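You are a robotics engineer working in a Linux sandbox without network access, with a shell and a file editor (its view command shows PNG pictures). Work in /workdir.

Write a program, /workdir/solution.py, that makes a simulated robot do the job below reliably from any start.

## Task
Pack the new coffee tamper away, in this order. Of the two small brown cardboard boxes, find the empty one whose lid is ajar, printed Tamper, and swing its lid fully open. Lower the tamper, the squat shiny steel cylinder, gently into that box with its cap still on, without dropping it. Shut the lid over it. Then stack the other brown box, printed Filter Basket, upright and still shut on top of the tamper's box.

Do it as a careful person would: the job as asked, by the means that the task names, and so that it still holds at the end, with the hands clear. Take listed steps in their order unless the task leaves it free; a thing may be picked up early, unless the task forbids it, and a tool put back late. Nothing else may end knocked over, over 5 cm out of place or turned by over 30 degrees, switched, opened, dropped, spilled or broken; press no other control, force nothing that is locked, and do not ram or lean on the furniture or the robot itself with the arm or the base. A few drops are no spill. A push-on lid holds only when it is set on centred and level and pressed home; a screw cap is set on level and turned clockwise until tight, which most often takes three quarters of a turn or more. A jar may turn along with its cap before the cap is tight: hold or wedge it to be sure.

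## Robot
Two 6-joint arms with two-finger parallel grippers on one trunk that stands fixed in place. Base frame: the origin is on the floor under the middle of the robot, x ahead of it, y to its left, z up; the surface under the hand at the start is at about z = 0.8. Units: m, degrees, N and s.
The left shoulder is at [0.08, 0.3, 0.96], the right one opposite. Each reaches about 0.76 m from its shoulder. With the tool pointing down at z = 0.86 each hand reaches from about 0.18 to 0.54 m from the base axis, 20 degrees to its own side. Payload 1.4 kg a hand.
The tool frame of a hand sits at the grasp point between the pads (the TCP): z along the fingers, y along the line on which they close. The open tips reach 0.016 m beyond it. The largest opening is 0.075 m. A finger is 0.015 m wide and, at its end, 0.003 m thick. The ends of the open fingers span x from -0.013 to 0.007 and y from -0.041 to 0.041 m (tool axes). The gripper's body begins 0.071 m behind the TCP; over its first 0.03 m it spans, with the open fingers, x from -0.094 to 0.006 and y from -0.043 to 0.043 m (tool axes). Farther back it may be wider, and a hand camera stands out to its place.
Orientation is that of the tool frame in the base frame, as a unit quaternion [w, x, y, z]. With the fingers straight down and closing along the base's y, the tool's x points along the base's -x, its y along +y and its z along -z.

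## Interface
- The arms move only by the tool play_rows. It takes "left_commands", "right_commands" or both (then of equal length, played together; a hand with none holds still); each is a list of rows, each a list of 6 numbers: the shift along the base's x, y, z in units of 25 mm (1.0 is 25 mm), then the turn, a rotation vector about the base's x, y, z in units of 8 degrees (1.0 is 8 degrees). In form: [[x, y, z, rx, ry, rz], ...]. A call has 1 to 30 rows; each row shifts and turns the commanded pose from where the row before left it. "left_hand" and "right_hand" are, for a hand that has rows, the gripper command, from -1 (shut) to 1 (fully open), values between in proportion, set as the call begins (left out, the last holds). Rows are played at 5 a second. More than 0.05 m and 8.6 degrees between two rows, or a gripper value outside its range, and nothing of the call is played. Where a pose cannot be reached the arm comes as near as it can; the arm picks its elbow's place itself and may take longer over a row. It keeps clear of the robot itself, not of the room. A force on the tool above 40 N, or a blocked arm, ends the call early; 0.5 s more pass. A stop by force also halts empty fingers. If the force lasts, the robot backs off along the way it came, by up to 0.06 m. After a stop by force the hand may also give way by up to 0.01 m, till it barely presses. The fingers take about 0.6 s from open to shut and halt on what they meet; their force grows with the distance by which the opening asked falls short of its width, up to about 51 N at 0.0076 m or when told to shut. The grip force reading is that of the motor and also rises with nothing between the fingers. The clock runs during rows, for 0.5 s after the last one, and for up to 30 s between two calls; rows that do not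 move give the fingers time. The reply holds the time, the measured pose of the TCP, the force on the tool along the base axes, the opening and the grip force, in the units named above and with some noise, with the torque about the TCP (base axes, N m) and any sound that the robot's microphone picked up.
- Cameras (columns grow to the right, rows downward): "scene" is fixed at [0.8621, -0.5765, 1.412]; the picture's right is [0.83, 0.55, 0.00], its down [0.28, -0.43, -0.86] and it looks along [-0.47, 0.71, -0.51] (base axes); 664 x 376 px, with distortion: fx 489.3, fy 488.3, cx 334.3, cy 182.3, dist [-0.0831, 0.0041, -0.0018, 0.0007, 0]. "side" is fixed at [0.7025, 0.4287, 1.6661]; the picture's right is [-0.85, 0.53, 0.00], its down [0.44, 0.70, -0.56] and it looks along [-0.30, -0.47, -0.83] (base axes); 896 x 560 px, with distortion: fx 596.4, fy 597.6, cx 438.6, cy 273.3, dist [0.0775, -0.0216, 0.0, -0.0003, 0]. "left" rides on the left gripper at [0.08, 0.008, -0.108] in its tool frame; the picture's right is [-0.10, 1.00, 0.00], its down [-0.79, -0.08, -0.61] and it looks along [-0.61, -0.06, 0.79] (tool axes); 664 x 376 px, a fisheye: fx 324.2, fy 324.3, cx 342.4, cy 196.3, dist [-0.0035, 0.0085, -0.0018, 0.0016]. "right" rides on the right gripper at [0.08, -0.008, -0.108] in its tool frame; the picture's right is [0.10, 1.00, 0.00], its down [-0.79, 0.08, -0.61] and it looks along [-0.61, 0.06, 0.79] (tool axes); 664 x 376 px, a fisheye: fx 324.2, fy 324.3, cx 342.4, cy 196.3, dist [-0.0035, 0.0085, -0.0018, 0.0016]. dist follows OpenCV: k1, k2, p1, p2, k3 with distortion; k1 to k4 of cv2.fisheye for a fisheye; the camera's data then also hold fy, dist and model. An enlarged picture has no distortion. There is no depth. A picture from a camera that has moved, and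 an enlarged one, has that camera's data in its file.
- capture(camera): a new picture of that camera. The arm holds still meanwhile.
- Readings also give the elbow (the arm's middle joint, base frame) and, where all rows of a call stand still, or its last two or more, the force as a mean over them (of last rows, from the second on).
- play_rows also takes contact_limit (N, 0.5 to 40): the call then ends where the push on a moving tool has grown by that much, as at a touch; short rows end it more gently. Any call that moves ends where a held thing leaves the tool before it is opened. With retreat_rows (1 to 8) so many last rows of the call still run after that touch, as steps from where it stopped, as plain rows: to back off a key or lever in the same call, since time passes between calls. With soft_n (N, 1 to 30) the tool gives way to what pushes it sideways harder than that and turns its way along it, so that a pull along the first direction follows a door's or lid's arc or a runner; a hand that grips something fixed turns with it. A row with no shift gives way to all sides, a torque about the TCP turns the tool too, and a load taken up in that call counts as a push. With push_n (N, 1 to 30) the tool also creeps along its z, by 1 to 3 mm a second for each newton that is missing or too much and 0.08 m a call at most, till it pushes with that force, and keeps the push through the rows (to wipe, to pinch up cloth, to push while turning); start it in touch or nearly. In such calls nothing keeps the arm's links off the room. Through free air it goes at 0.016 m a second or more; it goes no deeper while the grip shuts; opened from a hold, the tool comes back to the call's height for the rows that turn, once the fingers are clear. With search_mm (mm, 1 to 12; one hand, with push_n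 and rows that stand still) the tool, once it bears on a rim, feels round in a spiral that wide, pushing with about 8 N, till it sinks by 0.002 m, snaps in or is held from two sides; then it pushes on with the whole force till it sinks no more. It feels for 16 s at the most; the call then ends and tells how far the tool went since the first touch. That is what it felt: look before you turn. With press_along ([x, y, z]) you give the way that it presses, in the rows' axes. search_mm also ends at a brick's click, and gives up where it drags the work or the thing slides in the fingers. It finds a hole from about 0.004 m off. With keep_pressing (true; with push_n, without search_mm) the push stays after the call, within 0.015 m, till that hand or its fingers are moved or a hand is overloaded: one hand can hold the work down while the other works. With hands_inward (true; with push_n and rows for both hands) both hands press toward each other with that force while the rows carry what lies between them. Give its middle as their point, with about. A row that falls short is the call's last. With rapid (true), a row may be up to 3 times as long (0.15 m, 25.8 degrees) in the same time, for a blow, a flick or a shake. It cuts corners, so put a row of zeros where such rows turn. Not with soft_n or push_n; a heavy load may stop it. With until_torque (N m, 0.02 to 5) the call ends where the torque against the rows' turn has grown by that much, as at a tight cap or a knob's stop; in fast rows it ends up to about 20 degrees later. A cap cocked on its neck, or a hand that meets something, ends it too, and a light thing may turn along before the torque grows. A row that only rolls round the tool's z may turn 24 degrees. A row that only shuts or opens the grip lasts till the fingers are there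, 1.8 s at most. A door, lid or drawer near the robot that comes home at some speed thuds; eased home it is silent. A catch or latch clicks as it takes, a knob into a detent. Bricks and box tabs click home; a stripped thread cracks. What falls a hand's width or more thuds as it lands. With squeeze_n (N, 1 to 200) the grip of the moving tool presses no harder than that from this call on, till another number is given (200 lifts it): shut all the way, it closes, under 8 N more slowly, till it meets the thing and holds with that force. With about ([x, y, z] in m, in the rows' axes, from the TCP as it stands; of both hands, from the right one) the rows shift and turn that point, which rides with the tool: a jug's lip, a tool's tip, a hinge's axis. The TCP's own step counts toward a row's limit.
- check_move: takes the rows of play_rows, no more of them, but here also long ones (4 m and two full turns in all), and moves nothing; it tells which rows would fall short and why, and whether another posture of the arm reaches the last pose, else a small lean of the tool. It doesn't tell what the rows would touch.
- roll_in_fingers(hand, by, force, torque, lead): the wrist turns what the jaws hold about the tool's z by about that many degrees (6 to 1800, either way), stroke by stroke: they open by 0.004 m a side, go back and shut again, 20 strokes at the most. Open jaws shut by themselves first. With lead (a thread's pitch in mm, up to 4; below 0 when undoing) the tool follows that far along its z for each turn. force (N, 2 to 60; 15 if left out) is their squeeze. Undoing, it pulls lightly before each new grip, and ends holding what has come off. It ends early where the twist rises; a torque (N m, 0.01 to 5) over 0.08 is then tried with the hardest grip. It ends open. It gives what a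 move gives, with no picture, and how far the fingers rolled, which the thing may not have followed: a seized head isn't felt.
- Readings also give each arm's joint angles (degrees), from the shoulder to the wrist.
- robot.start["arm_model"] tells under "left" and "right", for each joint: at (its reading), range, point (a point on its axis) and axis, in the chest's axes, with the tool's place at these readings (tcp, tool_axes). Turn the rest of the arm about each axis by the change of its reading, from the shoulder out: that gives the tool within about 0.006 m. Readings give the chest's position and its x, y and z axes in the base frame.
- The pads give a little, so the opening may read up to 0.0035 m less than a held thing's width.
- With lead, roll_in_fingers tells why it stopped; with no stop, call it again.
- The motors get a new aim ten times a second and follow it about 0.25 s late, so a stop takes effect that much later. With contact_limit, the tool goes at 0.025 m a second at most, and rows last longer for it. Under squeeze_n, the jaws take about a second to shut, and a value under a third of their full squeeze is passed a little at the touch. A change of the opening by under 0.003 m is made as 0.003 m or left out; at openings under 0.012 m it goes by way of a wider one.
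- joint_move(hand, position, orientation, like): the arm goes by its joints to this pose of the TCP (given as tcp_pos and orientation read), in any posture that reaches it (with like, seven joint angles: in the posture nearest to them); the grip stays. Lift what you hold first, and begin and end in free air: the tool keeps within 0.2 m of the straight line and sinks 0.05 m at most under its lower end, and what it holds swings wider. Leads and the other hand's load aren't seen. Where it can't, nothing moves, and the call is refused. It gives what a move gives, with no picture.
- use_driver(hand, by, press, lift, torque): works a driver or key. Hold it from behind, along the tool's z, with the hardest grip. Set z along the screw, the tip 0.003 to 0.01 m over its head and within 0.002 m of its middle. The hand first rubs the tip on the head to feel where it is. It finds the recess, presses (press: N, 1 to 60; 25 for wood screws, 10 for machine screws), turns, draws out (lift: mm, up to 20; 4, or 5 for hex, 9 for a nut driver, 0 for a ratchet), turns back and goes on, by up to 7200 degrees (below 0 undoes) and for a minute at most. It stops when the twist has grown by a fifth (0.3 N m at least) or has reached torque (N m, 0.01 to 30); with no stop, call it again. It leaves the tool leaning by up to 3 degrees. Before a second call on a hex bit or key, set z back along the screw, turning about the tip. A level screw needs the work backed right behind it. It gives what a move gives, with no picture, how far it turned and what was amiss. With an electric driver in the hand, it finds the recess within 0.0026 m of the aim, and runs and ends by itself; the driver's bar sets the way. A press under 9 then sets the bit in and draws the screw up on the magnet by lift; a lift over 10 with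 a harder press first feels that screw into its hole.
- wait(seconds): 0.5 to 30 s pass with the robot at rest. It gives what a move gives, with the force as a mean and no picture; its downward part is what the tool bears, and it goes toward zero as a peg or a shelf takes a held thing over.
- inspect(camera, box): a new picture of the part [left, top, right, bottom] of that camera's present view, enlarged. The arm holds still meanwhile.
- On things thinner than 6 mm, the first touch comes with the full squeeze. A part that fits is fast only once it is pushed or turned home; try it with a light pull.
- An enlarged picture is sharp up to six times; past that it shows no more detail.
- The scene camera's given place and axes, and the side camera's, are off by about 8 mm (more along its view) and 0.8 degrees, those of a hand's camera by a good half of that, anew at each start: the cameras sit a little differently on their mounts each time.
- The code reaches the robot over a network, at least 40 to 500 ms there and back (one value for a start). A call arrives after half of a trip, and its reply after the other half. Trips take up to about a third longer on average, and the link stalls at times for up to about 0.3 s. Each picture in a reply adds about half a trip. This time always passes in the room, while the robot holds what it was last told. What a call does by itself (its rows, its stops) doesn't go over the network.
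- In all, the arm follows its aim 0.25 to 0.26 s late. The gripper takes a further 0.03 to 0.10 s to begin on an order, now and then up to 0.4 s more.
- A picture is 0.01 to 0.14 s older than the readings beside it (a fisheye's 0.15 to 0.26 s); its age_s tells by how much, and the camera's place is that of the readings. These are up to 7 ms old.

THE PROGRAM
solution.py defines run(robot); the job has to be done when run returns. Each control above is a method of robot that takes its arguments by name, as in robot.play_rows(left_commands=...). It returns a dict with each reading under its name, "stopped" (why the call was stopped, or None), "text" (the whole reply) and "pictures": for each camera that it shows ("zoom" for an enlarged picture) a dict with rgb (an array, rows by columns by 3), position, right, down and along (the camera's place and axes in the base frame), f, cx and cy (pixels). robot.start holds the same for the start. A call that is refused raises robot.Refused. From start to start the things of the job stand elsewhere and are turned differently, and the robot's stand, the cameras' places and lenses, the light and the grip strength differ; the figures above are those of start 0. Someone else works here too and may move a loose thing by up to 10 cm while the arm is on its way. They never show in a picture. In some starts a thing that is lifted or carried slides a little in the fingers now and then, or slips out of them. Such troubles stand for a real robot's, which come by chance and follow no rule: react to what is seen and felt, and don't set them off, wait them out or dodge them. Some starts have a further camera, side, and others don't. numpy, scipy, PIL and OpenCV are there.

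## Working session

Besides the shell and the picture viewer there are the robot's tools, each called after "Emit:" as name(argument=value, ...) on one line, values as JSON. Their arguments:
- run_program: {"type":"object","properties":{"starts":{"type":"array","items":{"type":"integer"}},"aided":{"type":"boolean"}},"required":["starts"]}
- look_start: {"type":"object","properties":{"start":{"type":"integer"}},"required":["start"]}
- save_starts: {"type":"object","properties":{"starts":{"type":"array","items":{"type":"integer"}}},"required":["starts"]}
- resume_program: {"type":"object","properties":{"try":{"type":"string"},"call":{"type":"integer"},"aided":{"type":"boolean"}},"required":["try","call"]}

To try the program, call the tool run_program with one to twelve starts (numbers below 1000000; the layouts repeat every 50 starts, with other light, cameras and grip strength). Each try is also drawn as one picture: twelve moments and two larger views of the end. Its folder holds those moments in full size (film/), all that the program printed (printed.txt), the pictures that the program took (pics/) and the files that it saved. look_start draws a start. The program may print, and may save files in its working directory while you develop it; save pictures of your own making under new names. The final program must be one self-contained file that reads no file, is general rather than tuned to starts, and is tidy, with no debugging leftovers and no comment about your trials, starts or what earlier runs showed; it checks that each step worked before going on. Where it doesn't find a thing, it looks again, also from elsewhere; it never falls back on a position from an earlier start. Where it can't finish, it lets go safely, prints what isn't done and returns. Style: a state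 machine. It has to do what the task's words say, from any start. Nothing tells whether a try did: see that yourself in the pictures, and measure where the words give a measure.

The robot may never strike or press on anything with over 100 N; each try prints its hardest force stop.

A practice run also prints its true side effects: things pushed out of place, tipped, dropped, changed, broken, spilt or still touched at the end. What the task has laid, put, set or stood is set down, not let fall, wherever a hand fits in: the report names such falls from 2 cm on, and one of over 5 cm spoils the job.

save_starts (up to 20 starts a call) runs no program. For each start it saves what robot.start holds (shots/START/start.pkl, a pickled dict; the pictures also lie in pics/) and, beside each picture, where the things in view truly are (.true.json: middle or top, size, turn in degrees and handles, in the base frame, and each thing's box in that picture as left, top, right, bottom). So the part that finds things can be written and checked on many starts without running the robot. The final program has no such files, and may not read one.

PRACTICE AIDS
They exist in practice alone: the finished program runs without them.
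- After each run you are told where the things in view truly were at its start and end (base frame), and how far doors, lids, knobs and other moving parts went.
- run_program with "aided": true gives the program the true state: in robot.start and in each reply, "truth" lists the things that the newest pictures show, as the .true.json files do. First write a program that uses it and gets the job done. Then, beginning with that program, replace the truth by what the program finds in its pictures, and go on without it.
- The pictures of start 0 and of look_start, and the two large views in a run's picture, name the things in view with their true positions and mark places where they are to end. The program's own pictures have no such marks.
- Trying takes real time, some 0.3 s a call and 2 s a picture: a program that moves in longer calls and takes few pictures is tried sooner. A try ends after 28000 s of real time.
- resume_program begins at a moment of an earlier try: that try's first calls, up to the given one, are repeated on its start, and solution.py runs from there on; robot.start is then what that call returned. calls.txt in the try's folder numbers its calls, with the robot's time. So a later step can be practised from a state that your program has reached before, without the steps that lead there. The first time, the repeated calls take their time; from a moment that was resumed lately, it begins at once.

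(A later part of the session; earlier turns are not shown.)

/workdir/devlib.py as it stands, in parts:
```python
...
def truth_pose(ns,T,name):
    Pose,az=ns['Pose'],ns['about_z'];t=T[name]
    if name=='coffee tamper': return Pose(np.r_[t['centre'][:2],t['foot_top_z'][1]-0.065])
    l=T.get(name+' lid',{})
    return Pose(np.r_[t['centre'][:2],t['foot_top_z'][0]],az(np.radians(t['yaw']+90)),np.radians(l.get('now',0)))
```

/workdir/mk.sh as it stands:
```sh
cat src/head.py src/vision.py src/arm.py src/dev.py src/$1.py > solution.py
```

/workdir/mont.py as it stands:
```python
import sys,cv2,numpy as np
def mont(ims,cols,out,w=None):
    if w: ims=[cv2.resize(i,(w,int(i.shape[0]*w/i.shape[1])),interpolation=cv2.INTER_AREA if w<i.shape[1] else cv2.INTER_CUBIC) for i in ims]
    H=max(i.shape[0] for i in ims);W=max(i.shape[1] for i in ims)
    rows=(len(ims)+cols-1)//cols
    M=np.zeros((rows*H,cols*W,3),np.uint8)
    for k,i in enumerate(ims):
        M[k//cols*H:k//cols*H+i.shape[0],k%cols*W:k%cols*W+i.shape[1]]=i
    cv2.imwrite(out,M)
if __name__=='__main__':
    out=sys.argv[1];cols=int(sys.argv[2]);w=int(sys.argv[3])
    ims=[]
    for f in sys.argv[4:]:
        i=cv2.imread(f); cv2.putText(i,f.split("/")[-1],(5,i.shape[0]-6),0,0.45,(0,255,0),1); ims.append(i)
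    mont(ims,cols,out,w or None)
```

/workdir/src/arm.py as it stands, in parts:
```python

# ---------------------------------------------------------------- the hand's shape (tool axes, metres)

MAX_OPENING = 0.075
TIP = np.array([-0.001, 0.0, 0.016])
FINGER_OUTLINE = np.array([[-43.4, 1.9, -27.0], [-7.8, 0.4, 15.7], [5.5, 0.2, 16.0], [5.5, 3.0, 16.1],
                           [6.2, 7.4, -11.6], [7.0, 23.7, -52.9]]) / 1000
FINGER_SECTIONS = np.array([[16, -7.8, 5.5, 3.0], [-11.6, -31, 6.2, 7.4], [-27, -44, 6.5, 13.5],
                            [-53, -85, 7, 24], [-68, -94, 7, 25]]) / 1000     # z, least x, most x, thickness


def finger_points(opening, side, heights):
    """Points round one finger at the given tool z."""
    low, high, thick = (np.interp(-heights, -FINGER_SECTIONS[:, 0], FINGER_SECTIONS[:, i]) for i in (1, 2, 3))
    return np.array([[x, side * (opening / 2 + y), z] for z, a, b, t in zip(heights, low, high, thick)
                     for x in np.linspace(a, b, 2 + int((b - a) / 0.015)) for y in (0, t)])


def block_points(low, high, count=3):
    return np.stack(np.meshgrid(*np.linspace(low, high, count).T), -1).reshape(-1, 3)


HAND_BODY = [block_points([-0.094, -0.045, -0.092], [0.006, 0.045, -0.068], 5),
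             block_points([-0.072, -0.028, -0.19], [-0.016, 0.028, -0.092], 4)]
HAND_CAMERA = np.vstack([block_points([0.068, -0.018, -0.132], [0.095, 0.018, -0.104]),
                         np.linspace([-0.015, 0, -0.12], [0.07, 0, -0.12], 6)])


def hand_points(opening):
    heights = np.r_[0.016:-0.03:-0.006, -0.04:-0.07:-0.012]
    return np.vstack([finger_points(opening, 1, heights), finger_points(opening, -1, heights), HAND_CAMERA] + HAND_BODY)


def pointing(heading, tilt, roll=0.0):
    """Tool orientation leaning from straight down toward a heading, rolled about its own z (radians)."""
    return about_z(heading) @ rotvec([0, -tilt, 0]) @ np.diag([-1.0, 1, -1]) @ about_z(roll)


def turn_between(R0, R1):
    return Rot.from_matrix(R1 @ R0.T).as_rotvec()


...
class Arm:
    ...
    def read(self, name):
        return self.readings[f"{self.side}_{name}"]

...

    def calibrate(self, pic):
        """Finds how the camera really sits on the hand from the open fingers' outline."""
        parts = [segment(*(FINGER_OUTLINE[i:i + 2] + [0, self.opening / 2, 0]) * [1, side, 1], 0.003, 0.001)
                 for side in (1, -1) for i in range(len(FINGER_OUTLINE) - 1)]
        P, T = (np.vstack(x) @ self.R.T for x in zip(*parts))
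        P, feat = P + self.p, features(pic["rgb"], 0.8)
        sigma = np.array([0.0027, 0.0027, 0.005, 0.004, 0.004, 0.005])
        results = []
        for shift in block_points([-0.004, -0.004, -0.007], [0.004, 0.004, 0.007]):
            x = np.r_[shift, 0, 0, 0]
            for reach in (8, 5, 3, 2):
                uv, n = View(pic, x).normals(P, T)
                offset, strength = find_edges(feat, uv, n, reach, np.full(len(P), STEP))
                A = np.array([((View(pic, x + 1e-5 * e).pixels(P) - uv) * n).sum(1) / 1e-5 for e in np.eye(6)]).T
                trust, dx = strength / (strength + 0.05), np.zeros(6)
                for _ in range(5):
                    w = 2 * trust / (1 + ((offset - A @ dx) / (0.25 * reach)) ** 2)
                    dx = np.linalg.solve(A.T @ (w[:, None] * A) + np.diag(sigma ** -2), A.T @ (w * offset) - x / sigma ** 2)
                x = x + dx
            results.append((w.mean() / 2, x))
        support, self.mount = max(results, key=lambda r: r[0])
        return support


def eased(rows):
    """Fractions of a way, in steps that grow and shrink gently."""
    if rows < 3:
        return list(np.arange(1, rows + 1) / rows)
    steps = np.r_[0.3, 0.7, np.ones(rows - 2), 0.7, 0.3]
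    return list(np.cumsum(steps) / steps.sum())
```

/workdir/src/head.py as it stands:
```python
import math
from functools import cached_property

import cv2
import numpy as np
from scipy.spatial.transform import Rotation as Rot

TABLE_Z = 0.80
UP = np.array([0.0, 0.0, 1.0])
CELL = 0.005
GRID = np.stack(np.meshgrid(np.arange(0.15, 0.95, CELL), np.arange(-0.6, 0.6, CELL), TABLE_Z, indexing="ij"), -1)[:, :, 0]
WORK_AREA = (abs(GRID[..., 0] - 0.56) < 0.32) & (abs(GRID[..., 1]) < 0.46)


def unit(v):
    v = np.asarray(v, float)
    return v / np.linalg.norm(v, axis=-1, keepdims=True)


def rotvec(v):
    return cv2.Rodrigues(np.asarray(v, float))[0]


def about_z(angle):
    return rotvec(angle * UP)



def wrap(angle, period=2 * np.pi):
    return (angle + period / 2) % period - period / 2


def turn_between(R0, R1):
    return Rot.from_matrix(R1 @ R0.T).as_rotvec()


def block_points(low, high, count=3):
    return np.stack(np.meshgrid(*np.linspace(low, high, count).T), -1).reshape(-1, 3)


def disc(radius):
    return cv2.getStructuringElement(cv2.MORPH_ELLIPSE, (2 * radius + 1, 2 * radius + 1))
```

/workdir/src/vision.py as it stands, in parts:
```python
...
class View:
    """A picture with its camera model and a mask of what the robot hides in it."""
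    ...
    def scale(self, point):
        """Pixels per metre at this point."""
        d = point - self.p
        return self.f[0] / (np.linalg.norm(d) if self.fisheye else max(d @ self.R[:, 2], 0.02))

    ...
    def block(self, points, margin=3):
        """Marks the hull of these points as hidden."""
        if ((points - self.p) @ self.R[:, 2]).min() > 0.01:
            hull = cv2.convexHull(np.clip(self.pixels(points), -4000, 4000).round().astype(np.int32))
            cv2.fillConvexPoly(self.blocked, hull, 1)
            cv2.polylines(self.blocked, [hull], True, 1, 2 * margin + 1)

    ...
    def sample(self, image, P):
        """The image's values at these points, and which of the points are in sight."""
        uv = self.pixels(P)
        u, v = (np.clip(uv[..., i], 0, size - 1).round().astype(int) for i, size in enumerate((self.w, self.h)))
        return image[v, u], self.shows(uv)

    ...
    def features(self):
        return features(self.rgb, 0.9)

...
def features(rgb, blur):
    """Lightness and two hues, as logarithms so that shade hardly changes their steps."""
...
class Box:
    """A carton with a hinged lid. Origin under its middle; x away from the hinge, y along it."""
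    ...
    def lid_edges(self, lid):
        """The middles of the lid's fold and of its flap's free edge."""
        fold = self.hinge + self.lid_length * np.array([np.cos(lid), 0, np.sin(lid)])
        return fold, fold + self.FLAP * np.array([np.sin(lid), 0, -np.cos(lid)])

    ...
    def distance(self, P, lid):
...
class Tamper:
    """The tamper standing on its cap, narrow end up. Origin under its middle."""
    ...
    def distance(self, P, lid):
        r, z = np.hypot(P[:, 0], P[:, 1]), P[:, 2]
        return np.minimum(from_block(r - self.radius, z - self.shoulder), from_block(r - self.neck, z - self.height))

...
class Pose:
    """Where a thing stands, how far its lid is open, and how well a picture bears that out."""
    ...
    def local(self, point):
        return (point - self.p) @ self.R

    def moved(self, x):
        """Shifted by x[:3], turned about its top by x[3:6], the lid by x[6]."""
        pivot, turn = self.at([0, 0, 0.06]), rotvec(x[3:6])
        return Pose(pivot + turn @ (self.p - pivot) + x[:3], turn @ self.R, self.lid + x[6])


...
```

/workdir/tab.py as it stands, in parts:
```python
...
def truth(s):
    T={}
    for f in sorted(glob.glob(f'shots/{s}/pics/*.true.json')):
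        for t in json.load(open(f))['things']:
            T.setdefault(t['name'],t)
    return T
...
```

```bash
cd /workdir; python3 - <<'E'
old=open('old/arm1.py').read()
cal=old[old.index('    def calibrate(self, pic):'):old.index('def eased(rows)')].rstrip()+'\n'
open('src/arm.py','w').write('''

# ---------------------------------------------------------------- the hand's shape (tool axes, metres)

MAX_OPENING = 0.075
TIP = np.array([-0.001, 0.0, 0.016])
FINGER_OUTLINE = np.array([[-43.4, 1.9, -27.0], [-7.8, 0.4, 15.7], [5.5, 0.2, 16.0], [5.5, 3.0, 16.1],
                           [6.2, 7.4, -11.6], [7.0, 23.7, -52.9]]) / 1000
FINGER_SECTIONS = np.array([[16, -7.8, 5.5, 3.0], [-11.6, -31, 6.2, 7.4], [-27, -44, 6.5, 13.5],
                            [-53, -85, 7, 24], [-68, -94, 7, 25]]) / 1000     # z, least x, most x, thickness
HAND_BLOCKS = [block_points([-0.094, -0.045, -0.092], [0.006, 0.045, -0.068], 4),
               block_points([-0.072, -0.028, -0.19], [-0.016, 0.028, -0.092]),
               np.linspace([-0.015, 0, -0.12], [0.07, 0, -0.12], 6),
               block_points([0.068, -0.018, -0.132], [0.095, 0.018, -0.104])]    # body, wrist, stalk, camera
LINK_RADIUS = 0.045


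def finger_points(opening, side, heights):
    """Points round one finger at the given tool z."""
    low, high, thick = (np.interp(-heights, -FINGER_SECTIONS[:, 0], FINGER_SECTIONS[:, i]) for i in (1, 2, 3))
    return np.array([[x, side * (opening / 2 + y), z] for z, a, b, t in zip(heights, low, high, thick)
                     for x in np.linspace(a, b, 2 + int((b - a) / 0.015)) for y in (0, t)])


@lru_cache(64)
def hand_shape(opening):
    """Points on the hand, and the room that each needs."""
    heights = np.r_[0.016:-0.03:-0.007, -0.04:-0.07:-0.014]
    fingers = np.vstack([finger_points(opening, side, heights) for side in (1, -1)])
    rest = np.vstack(HAND_BLOCKS)
    return np.vstack([fingers, rest]), np.r_[np.where(fingers[:, 2] > -0.03, -0.002, 0.002), np.full(len(rest), 0.008)]


def pointing(heading, tilt):
    """Tool orientation leaning from straight down toward a heading, the fingers closing across it."""
    return about_z(heading) @ rotvec([0, -tilt, 0]) @ np.diag([-1.0, 1, -1])


def drawn_back(pose, by):
    """The tool pose drawn back along the fingers and a little upward."""
    p, R = pose
    return p + by * (0.3 * UP - R[:, 2]), R


def raised(pose, by):
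    return pose[0] + by * UP, pose[1]


def eased(rows):
    """Fractions of a way, in steps that grow and shrink gently."""
    steps = np.r_[0.3, 0.7, np.ones(rows - 2), 0.7, 0.3] if rows > 2 else np.ones(rows)
    return np.cumsum(steps) / steps.sum()


def straight(start, end, speed):
    """One pose a row along the line between two poses; speed in metres a second."""
    shift, turn = end[0] - start[0], turn_between(start[1], end[1])
    rows = math.ceil(max(np.linalg.norm(shift) / (0.2 * speed), np.linalg.norm(turn) / 0.09, 0.5))
    return [(start[0] + s * shift, rotvec(s * turn) @ start[1]) for s in eased(rows)]


# ---------------------------------------------------------------- arms

class Setback(Exception):
    """A step did not go as it should."""


class Kinematics:
    """Forward and inverse kinematics from the robot's own arm model."""

    def __init__(self, model, chest):
        used = [i for i, axis in enumerate(model["axis"]) if np.linalg.norm(axis) > 0.5]
        self.rest = np.radians(model["at"])[used]
        self.limits = np.radians(model["range"])[used].T
        self.points = np.array(model["point"])[used] + chest
        self.axes = unit(np.array(model["axis"])[used])
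        self.tcp = np.array(model["tcp"]) + chest
        self.tool = Rot.from_matrix(np.array(model["tool_axes"]).T).as_matrix()
        P, A = self.points, self.axes
        wrist = P[5] + A[5] * ((P[4] - P[5]) @ A[5])
        self.base = P[0]
        self.wrist = (wrist - self.tcp) @ self.tool
        self.shoulder = np.hypot(*(P[1] - P[0])[:2]), P[1, 2]
        self.links = [np.linalg.norm(d) for d in (P[2] - P[1], P[3] - P[2], wrist - P[3])]
        self.zero = self._angles(self.tcp, self.tool)[0]
        self.signs = np.array([np.sign((self._angles(*self.forward(self.rest + 0.05 * e)[:2])[0] - self.zero) @ e)
                               for e in np.eye(6)])

    def forward(self, q):
        """Tool position and orientation, and a point on each joint's axis with its direction."""
        R, t, points, axes = np.eye(3), np.zeros(3), [], []
        for axis, point, angle in zip(self.axes, self.points, q - self.rest):
            points.append(R @ point + t)
            axes.append(R @ axis)
            turn = rotvec(axis * angle)
            t, R = t + R @ (point - turn @ point), R @ turn
        return R @ self.tcp + t, R @ self.tool, np.array(points), np.array(axes)

    def _angles(self, p, R):
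        upper, fore, drop = self.links
        x, y, z = p + R @ self.wrist - [self.base[0], self.base[1], self.shoulder[1]]
        heading = math.atan2(y, x)
        out = np.array([math.cos(heading), math.sin(heading), 0])
        across = np.array([-out[1], out[0], 0])
        pitch = math.atan2(R[2, 2], R[:, 2] @ out)
        r, z = math.hypot(x, y) - self.shoulder[0] - drop * math.cos(pitch), z - drop * math.sin(pitch)
        spare = upper + fore - math.hypot(r, z)
        span = upper + fore - max(spare, 0.003)
        bend = math.acos(max((span ** 2 - upper ** 2 - fore ** 2) / (2 * upper * fore), -1))
        lift = math.atan2(z, r) + math.atan2(fore * math.sin(bend), upper + fore * math.cos(bend))
        swing = math.asin(min(max(R[:, 2] @ across, -1), 1))
        roll = math.atan2(R[:, 0] @ across, R[:, 1] @ across)
        return np.array([heading, lift, bend, wrap(pitch - lift + bend), swing, roll]), spare

    def inverse(self, p, R):
        """The nearest joint angles, and the room left to the limits (radians; below 0 is out of reach)."""
        angles, spare = self._angles(p, R)
        q = self.rest + self.signs * wrap(angles - self.zero)
        room = min((q - self.limits[0]).min(), (self.limits[1] - q).min(), (spare - 0.003) * 10)
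        return np.clip(q, self.limits[0] + 0.02, self.limits[1] - 0.02), room


class Arm:
    """One arm with its hand and camera. Its commands make up for the joints' give and friction."""

    STIFFNESS = np.array([80.0, 80, 80, 10, 10, 10])
    FRICTION = np.radians([0.18, 0.62, 0.38, 0.25, 0.2, 0.18])

    def __init__(self, robot, side, readings):
        self.robot, self.side, self.readings = robot, side, readings
        self.kin = Kinematics(readings["arm_model"][side], np.array(readings["chest position"]))
        self.mount = np.zeros(6)
        self.load, self.drag, self.target = 0.0, np.zeros(6), self.pose

    @property
    def pose(self):
        orientation = np.roll(self.readings[f"{self.side}_orientation"], -1)
        return np.array(self.readings[f"{self.side}_tcp_pos"]), Rot.from_quat(orientation).as_matrix()

    @property
    def opening(self):
        return self.readings[f"{self.side}_opening"]

    @property
    def lag(self):
        """From where the tool is to where it was sent."""
        return self.target[0] - self.pose[0]

    def heading_to(self, point):
        return math.atan2(point[1] - self.kin.base[1], point[0] - self.kin.base[0])

    def joints(self, pose):
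        return self.kin.forward(self.kin.inverse(*pose)[0])[2]

    def shape(self, pose, opening):
        """Points on the hand and along the forearm at this pose, and the room that each needs."""
        points, room = hand_shape(round(opening, 3))
        joints = self.joints(pose)
        links = np.vstack([np.linspace(joints[2], joints[3], 6), joints[4]])
        return np.vstack([pose[0] + points @ pose[1].T, links]), np.r_[room, np.full(len(links), LINK_RADIUS)]

    # ---- moving

    def _command(self, q):
        """The pose to command so that the joints come to rest at q."""
        p, _, points, axes = self.kin.forward(q)
        torque = (axes * np.cross(p - points, self.load * UP)).sum(1)
        q = np.clip(q + torque / self.STIFFNESS + self.drag * self.FRICTION, *self.kin.limits)
        return self.kin.forward(q)[:2]

    def play(self, poses, start=None, load=None, opening=None, hold=1, **options):
        """Goes through the poses, one a row, taking up or giving off a load (N) on the way."""
        q = self.kin.inverse(*(start or self.pose))[0]
        p0, R0 = self._command(q)
        rows = []
        for pose, self.load in zip(poses, np.linspace(self.load, self.load if load is None else load, len(poses) + 1)[1:]):
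            q, before = self.kin.inverse(*pose)[0], q
            self.drag = np.clip(self.drag + (q - before) / 0.0015, -1, 1)
            p, R = self._command(q)
            row = np.r_[(p - p0) / 0.025, np.degrees(turn_between(R0, R)) / 8]
            parts = 1 + int(max(np.linalg.norm(row[:3]) / 1.9, np.linalg.norm(row[3:]) / 1.05))
            rows += [(row / parts).tolist()] * parts
            p0, R0, self.target = p, R, pose
        rows += [[0.0] * 6] * hold
        if opening is not None:
            options[f"{self.side}_hand"] = float(np.clip(2 * opening / MAX_OPENING - 1, -1, 1))
        for first in range(0, len(rows), 30):
            reply = self.robot.play_rows(**{f"{self.side}_commands": rows[first:first + 30]}, **options)
            self.readings.update(reply)
            if reply["stopped"]:
                self.target = self.pose
                raise Setback(f"the {self.side} arm {reply['stopped']}")

    def line(self, pose, speed=0.08, **options):
        self.play(straight(self.pose, pose, speed), **options)

    def reach(self, pose, speed=0.05, within=0.0012):
        """Goes to the pose and takes up what the joints leave of the way."""
        self.line(pose, speed)
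        for _ in range(3):
            if np.linalg.norm(self.lag) < within:
                break
            self.line(pose, 0.02)

    def relax(self, load=None):
        """Stops pressing on whatever keeps the tool from its target."""
        self.play([(self.target[0] - s * self.lag, self.target[1]) for s in eased(4)], start=self.target, load=load)

    def swing(self, pose, speed):
        """Poses from here to a pose along which every joint turns evenly, so all are within reach."""
        q0, q1 = self.kin.inverse(*self.pose)[0], self.kin.inverse(*pose)[0]
        rows = max(np.linalg.norm(pose[0] - self.pose[0]) / (0.2 * speed), abs(q1 - q0).max() / (0.7 * speed), 1)
        return [self.kin.forward(q0 + s * (q1 - q0))[:2] for s in np.r_[0, eased(math.ceil(rows))]]

    def set_fingers(self, opening, force=200):
        self.play([], opening=opening, hold=7 if opening == 0 else 4, squeeze_n=force)

    # ---- seeing

    def picture(self):
        return self.robot.capture(camera=self.side)["pictures"][self.side]

    def look(self):
        view, (p, R) = View(self.picture(), self.mount), self.pose
        for side in (1, -1):
            for top, bottom in zip(FINGER_SECTIONS[:, 0], FINGER_SECTIONS[1:, 0]):
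                view.block(p + finger_points(self.opening, side, np.linspace(top, bottom, 3)) @ R.T)
        view.block(p + block_points([-0.094, -0.07, -0.075], [0.007, 0.07, -0.064], 6) @ R.T)
        return view

    def mask(self, view):
        """Marks what this arm hides in another camera's view."""
        (p, R), joints = self.pose, self.joints(self.pose)
        ball = 0.05 * unit(block_points([-1] * 3, [1] * 3, 4))
        for a, b in zip(joints, joints[1:]):
            view.block(np.vstack([a + ball, b + ball]))
        fingers = [finger_points(self.opening, side, FINGER_SECTIONS[:, 0]) for side in (1, -1)]
        for part in HAND_BLOCKS + fingers:
            view.block(p + part @ R.T, round(0.015 * view.scale(p)))

'''+cal.replace('def calibrate(self, pic):','def calibrate(self):').replace('''        P, T = (np.vstack(x) @ self.R.T for x in zip(*parts))
        P, feat = P + self.p, features(pic["rgb"], 0.8)''','''        pic, (p, R) = self.picture(), self.pose
        P, T = (np.vstack(x) @ R.T for x in zip(*parts))
        P, feat = P + p, features(pic["rgb"], 0.8)'''))
s=open('src/head.py').read().replace('import cached_property','import cached_property, lru_cache').replace('from scipy.spatial.transform','from scipy.spatial import ConvexHull\nfrom scipy.spatial.transform')
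open('src/head.py','w').write(s)
s=open('src/vision.py').read()
s=s.replace('''    def moved(self, x):''','''    def tool(self, local):
        """A tool pose given in this thing's frame, in the base frame."""
        return self.at(local[0]), self.R @ local[1]

    @property
    def tilt(self):
        return math.acos(min(self.R[2, 2], 1.0))

    def upright(self):
        """Without the lean that an error in the camera's direction lends it."""
        return self.moved(np.r_[0, 0, 0, np.cross(self.R[:, 2], UP) / np.sinc(self.tilt / np.pi), 0])

    def moved(self, x):''')
open('src/vision.py','w').write(s)
E
cat > src/plan.py <<'E'


# ---------------------------------------------------------------- what stands on the table

class Thing:
    """A thing of the job: its model, how it is held, and where it was last seen."""

    def __init__(self, name, model, width=0.0, force=0.0, weight=0.0, holds=()):
        self.name, self.model, self.pose = name, model, None
        self.width, self.force, self.weight, self.holds = width, force, weight, holds


class Table:
    """The things of the job, and how high everything else on the table may be."""

    LEVELS = np.arange(0, 0.111, 0.01)

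    def __init__(self, things):
        self.things = things
        self.clutter = np.zeros(GRID.shape[:2], np.float32)
        self.bare = np.zeros(GRID.shape[:2], bool)

    def carve(self, views):
        """Space is empty where any camera sees bare table through it."""
        space = GRID + self.LEVELS[:, None, None, None] * UP
        empty, taken = np.zeros((2,) + space.shape[:3], bool)
        for view in views:
            bare = cv2.morphologyEx(view.bare.astype(np.uint8), cv2.MORPH_CLOSE, disc(1))
            bare, shown = view.sample(cv2.erode(bare, disc(2)) > 0, space)
            empty |= shown & bare
            taken |= shown & ~bare
        self.bare = empty[0]
        self.clutter = (0.01 * np.cumprod(taken & ~empty, 0).sum(0)).astype(np.float32)
        for thing in self.things:
            if thing.pose:
                self.clutter[np.linalg.norm((GRID - thing.pose.p)[..., :2], axis=-1) < 0.055] = 0
        self.clutter[GRID[..., 0] < 0.26] = 0

    def gaps(self, points, room, skip=()):
        """The least spare room of the points (..., n, 3) to the table top and the things on it."""
        flat = points.reshape(-1, 3)
        distances = [thing.model.distance(thing.pose.local(flat), thing.pose.lid) for thing in self.things
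                     if thing.pose and thing not in skip]
        return (np.min(distances + [flat[:, 2] - TABLE_Z], 0).reshape(points.shape[:-1]) - room).min(-1)

    def crowding(self, points, room):
        """How deep the points (..., n, 3) reach into space that other things may fill."""
        cell = ((points - GRID[0, 0])[..., :2] / CELL).round().astype(int)
        i, j = (np.clip(cell[..., k], 0, self.clutter.shape[k] - 1) for k in (0, 1))
        return np.maximum(self.clutter[i, j] - (points[..., 2] - room - TABLE_Z), 0).max(-1)

    def free_places(self):
        """Places of bare table with room around them, and the radius of that room."""
        free = self.bare.copy()
        for thing in self.things:
            if thing.pose:
                free &= thing.model.distance(thing.pose.local(GRID.reshape(-1, 3) + 0.1 * UP), thing.pose.lid).reshape(free.shape) > 0.04
        room = cv2.distanceTransform(np.pad(free, 1).astype(np.uint8), cv2.DIST_L2, 5)[1:-1, 1:-1] * CELL
        coarse = np.s_[::8, ::8]
        wanted = (room[coarse] > 0.055) & WORK_AREA[coarse]
        return GRID[coarse][wanted], room[coarse][wanted]

    def cost(self, arm, poses, opening, near):
        """How awkward these tool poses are; infinite if one is out of reach or collides.
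        near pairs the things that the hand may come close to with their poses."""
        solved = [arm.kin.inverse(*pose) for pose in poses]
        reach = min(room for _, room in solved)
        if reach < 0.03:
            return np.inf
        shapes = [arm.shape(pose, opening) for pose in poses]
        points, room = np.array([points for points, _ in shapes]), shapes[0][1]
        for thing, pose in near:
            if (thing.model.distance(pose.local(points.reshape(-1, 3)), pose.lid).reshape(len(poses), -1) < room).any():
                return np.inf
        gap = self.gaps(points, room, [thing for thing, _ in near]).min()
        if gap < 0.004:
            return np.inf
        swing, roll = abs(solved[0][0] - arm.kin.rest)[4:]
        return ((0.1 / reach) ** 2 + (max(0.025 - gap, 0) / 0.015) ** 2 + self.crowding(points, room).max() / 0.02
                + 0.3 * swing ** 2 + 0.1 * roll ** 2)

    def route(self, arm, goal, load=None):
        """Poses to the goal that pass over what stands between; load is (thing, points in the tool's frame)."""
        speed = 0.1 if load else 0.15
        path = arm.swing(goal, speed)
        lifts, needed = np.arange(0, 0.2, 0.01), []
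        for p, R in path:
            points, room = arm.shape((p, R), MAX_OPENING)
            if load:
                points, room = np.vstack([points, p + load[1] @ R.T]), np.r_[room, np.zeros(len(load[1]))]
            points = points + lifts[:, None, None] * UP
            clear = self.gaps(points, room, load[:1] if load else ()) > 0.022
            needed.append(lifts[np.argmax(clear & (self.crowding(points, room + 0.01) == 0)) if clear[-1] else -1])
        along = np.arange(len(path)) * 0.2 * speed
        lifts = (np.array(needed) - 0.7 * np.maximum(abs(along - along[:, None]) - 0.03, 0)).max(1)
        path = [raised(pose, lift) for pose, lift in zip(path, lifts)]
        return straight(arm.pose, path[0], speed) + path[1:] + straight(path[-1], goal, 0.6 * speed)


# ---------------------------------------------------------------- planning a move of a thing

FAR, NEAR = 0.075, 0.035       # how far the hand stands back for its first and its second look
TILTS = np.radians(np.r_[-18:40:6, 40:70:3])


def grasp(heading, tilt, hold):
    """The tool's pose in a thing's frame; hold is the fingertips' (height, shift along the heading)."""
    R = pointing(heading, tilt)
    ahead = hold[1] + 0.009 * math.sin(tilt)
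    tip = np.array([ahead * math.cos(heading), ahead * math.sin(heading), hold[0] + 0.0066 * abs(math.sin(tilt))])
    return tip - R @ TIP, R


class Move:
    """An arm, its grasp in the thing's frame, and the pose in which the thing is to be set down."""

    def __init__(self, cost, arm, grasp, goal, final):
        self.cost, self.arm, self.grasp, self.goal, self.final = cost, arm, grasp, goal, final


class MovePlanner:
    """Finds how to bring a thing into or onto the box, if need be by way of a free place nearer by."""

    def __init__(self, table, arms, thing, box):
        self.table, self.arms, self.thing, self.box = table, arms, thing, box
        self.into = isinstance(thing.model, Tamper)
        self.ways = [(arm, tilt, hold) for arm in arms for tilt in TILTS for hold in thing.holds]

    def best_heading(self, way, pose, headings, lift, opening, near=()):
        arm, tilt, hold = way
        results = []
        for heading in headings:
            tool = pose.tool(grasp(heading, tilt, hold))
            poses = [tool, raised(tool, lift), drawn_back(tool, FAR)]
            results.append((self.table.cost(arm, poses, opening, [(self.thing, pose), *near]), heading))
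        return min(results, default=(np.inf, 0.0))

    def on_table(self, way, pose):
        if self.into:
            headings = way[0].heading_to(pose.p) - pose.yaw + np.radians([0, -20, 20])
        else:
            headings = np.radians([0, 90, 180, 270])
        cost, heading = self.best_heading(way, pose, headings, 0.025, MAX_OPENING)
        return cost + way[2][2], heading

    def at_box(self, way):
        _, tilt, hold = way
        box, model = self.box.pose.upright(), self.box.model
        if self.into and (hold[0] < Tamper.shoulder or tilt > np.radians(45)):
            return np.inf, 0.0, None
        pose = Pose(box.at((model.WALL if self.into else model.height + model.WALL) * UP), box.R)
        lift, opening = (0.08, self.thing.width) if self.into else (0.03, MAX_OPENING)
        cost, heading = self.best_heading(way, pose, np.radians([0, 90, 180, 270]), lift, opening, [(self.box, box)])
        return cost + self.into * ((tilt - 0.15) / 0.35) ** 2, heading, pose

    def plan(self, direct=True):
        start = self.thing.pose.upright()
        picks = {way: self.on_table(way, start) for way in self.ways}
        places = {way: self.at_box(way) for way in self.ways}
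        moves = [self.move(way, picks[way], places[way], True) for way in self.ways if direct]
        first, second = (sorted(self.ways, key=lambda way: costs[way][0])[:4] for costs in (picks, places))
        if np.isfinite(picks[first[0]][0] + places[second[0]][0]):
            moves += self.by_way_of_table(first, second, picks, places)
        return min((move for move in moves if move), key=lambda move: move.cost, default=None)

    def move(self, way, pick, place, final, extra=0.0):
        cost = pick[0] + place[0] + extra
        if np.isfinite(cost):
            goal = Pose(place[2].p, place[2].R @ about_z(place[1] - pick[1]))
            return Move(cost, way[0], grasp(pick[1], *way[1:]), goal, final)

    def by_way_of_table(self, first, second, picks, places):
        """Moves to a free place from which the thing can be taken anew and brought to the box."""
        spots, rooms = self.table.free_places()
        detour = np.linalg.norm(spots - self.thing.pose.p, axis=1) + np.linalg.norm(spots - self.box.pose.p, axis=1)
        extra = 1.0 + detour + np.maximum(0.1 - rooms, 0) / 0.04
        stretch = np.max([np.linalg.norm((spots - way[0].kin.base)[:, :2], axis=1) for way in (first[0], second[0])], 0)
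        for i in np.argsort(extra + 20 * np.maximum(stretch - 0.48, 0))[:8]:
            for yaw in np.radians([0] if self.into else [0, 30, 60]):
                pose = Pose(spots[i], about_z(yaw))
                onward = min(self.on_table(way, pose)[0] + places[way][0] for way in second)
                for way in first:
                    cost, heading = self.on_table(way, pose)
                    yield self.move(way, picks[way], (cost - way[2][2], heading, pose), False, extra[i] + onward)


# ---------------------------------------------------------------- planning a stroke that swings the lid

class Stroke:
    """Tool poses, in the box's frame, at which a finger just touches the lid to open it or to shut it."""

    def __init__(self, box, arm, R, opening, opens):
        self.box, self.arm, self.R, self.opening, self.opens = box, arm, R, opening, opens
        self.push = np.array([-1.0 if opens else 1.0, 0, 0])
        sides = [1, -1] if opening == 0 else [-np.sign(R[:, 1] @ self.push)]
        finger = np.vstack([finger_points(opening, side, np.array([0.016, -0.0116, -0.02])) for side in sides]) @ R.T
        outline = np.stack([finger @ self.push, finger[:, 2]], 1)
        outline = outline[ConvexHull(outline).vertices]
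        outline = np.roll(outline, -outline[:, 1].argmin(), 0)
        self.front, self.heights = outline[:outline[:, 1].argmax() + 1].T
        self.corner = self.heights[(self.front - 1.5 * self.heights).argmax()]
        self.middle = (R @ (TIP + [0, np.mean(sides) * opening / 2, 0]))[1]
        rise = np.diff(np.interp(self.corner + np.array([0.002, 0.018]), self.heights, self.front))[0]
        self.overhang = math.atan2(rise, 0.016)

    def at(self, lid, back=0.0):
        """The finger rises faster than the edge that it pushes, so that friction helps and the box stays down."""
        fold, edge = self.box.lid_edges(lid)
        degrees = np.degrees(lid)
        if self.opens:
            z = edge[2] - np.interp(degrees, [44, 100, 115, 150], [0.022, 0.007, 0.007, 0.012]) - self.corner
            z = max(z, self.box.height + 0.005 - self.heights[0])
        else:
            z = fold[2] - np.interp(degrees, [0, 40, 90, 150], [0, 0.008, 0.012, 0.02])
            z -= np.interp(degrees, [30, 80], [self.heights[0], self.corner])
        section = np.vstack([np.linspace(self.box.hinge, fold, 128), np.linspace(fold, edge, 20)])
        front = np.interp(section[:, 2] - z, self.heights, self.front, left=-1.0)
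        return self.push * (min((section @ self.push - front).min(), 0.2) - back) + [0, -self.middle, z], self.R

    def angles(self, lid):
        end = np.radians(156 if self.opens else 6)
        return np.linspace(lid, end, 2 + int(abs(end - lid) / 0.06))

    def start(self, lid):
        pose = self.at(max(lid, 0.1), 0.006 * min(lid, 1.0))
        return pose if self.opens else raised(pose, 0.006 * max(math.cos(lid), 0))


def plan_stroke(table, arms, thing, opens):
    """The stroke that pushes the lid most squarely and leaves the arm the most room."""
    box, options = thing.pose.upright(), []
    for arm in arms:
        for lean, tilt, turn in itertools.product(np.radians([0, -35, 35]), np.radians(range(-10, 70, 8)), (0, 1, 2, 3)):
            heading = arm.heading_to(box.p) - box.yaw + lean
            R = about_z(heading) @ rotvec([0, -tilt, 0]) @ about_z(turn * np.pi / 2 - heading) @ pointing(0, 0)
            if arm.kin.inverse(box.at([0, 0, 0.1]), box.R @ R)[1] < -0.3:
                continue
            for opening in (0.0, MAX_OPENING)[:1 + turn % 2]:
                stroke = Stroke(thing.model, arm, R, opening, opens)
                cost = (max(stroke.overhang + 0.1, 0) / 0.25) ** 2 + (max(-0.4 - stroke.overhang, 0) / 0.25) ** 2
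                cost += (tilt / 1.0) ** 2 + 0.3 * (turn % 2 == 0)
                options.append((cost, len(options), stroke))
    best, least = None, np.inf
    for cost, _, stroke in sorted(options):
        if cost > least:
            break
        lids = stroke.angles(box.lid)
        moments = [(lid, [stroke.at(lid)]) for lid in np.linspace(lids[0], lids[-1], 7)]
        moments += [(lid, [drawn_back(stroke.start(lid), by) for by in (0, 0.02, FAR)]) for lid in (lids[0], lids[-1])]
        worst = 0.0
        for lid, poses in moments:
            near = [(thing, Pose(box.p, box.R, lid))]
            worst = max(worst, table.cost(stroke.arm, [box.tool(pose) for pose in poses], stroke.opening, near))
            if cost + worst >= least:
                break
        else:
            best, least = stroke, cost + worst
    return best
E
sed -i 's/^import math$/import itertools\nimport math/' src/head.py
cat > off.py <<'E'
import pickle,sys,glob,time
from devlib import *;from tab import truth
for f in('head','vision','arm','plan'):exec(open(f'src/{f}.py').read())
def setup(s):
    st=pickle.load(open(f'shots/{s}/start.pkl','rb'));T=truth(s)
    arms=[Arm(None,x,dict(st)) for x in('left','right')]
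    box=Thing('tamper box',Box(.066,.068,.068))
    tm=Thing('coffee tamper',Tamper(),.049,50,5.5,((.032,.003,0),(.053,-.001,.3)))
    bb=Thing('basket box',Box(.068,.068,.064,True),.068,12,.5,((.034,.002,0),(.046,.002,.3),(.046,-.016,1)))
    for t in(box,tm,bb):t.pose=truth_pose(globals(),T,t.name)
    tb=Table([box,tm,bb]);vs=[View(st['pictures'][c]) for c in CAMS]
    for v in vs:
        for a in arms:a.mask(v)
    tb.carve(vs)
    return st,arms,tb,box,tm,bb,vs
CAMS=('scene','side')
E
cat > t_clut.py <<'E'
exec(open('off.py').read())
ims=[]
for s,CAMS in((0,('scene','side')),(1,('scene','side')),(13,('scene','side')),(23,('scene','side')),(47,('scene','side')),(0,('scene',)),(1,('scene',)),(13,('scene',)),(23,('scene',)),(47,('scene',))):
    t0=time.time();st,arms,tb,box,tm,bb,vs=setup(s)
    im=cv2.applyColorMap(np.clip(tb.clutter*2100,0,255).astype(np.uint8),cv2.COLORMAP_JET);im[tb.clutter==0]=(60,60,60);im[tb.bare]=(0,0,0)
    for t in(box,tm,bb):c=((t.pose.p-GRID[0,0])/CELL).astype(int);cv2.circle(im,(c[1],c[0]),7,(255,255,255))
    for p,r in zip(*tb.free_places()):c=((p-GRID[0,0])/CELL).round().astype(int);im[c[0],c[1]]=(0,255,0)
    ims.append(im[::-1,::-1].copy())
print(time.time()-t0)
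mont(ims[:3]+ims[5:8]+ims[3:5]+ims[8:9],3,'v/m.png',480)
E
python3 t_clut.py
```

```text
0.05270671844482422
```

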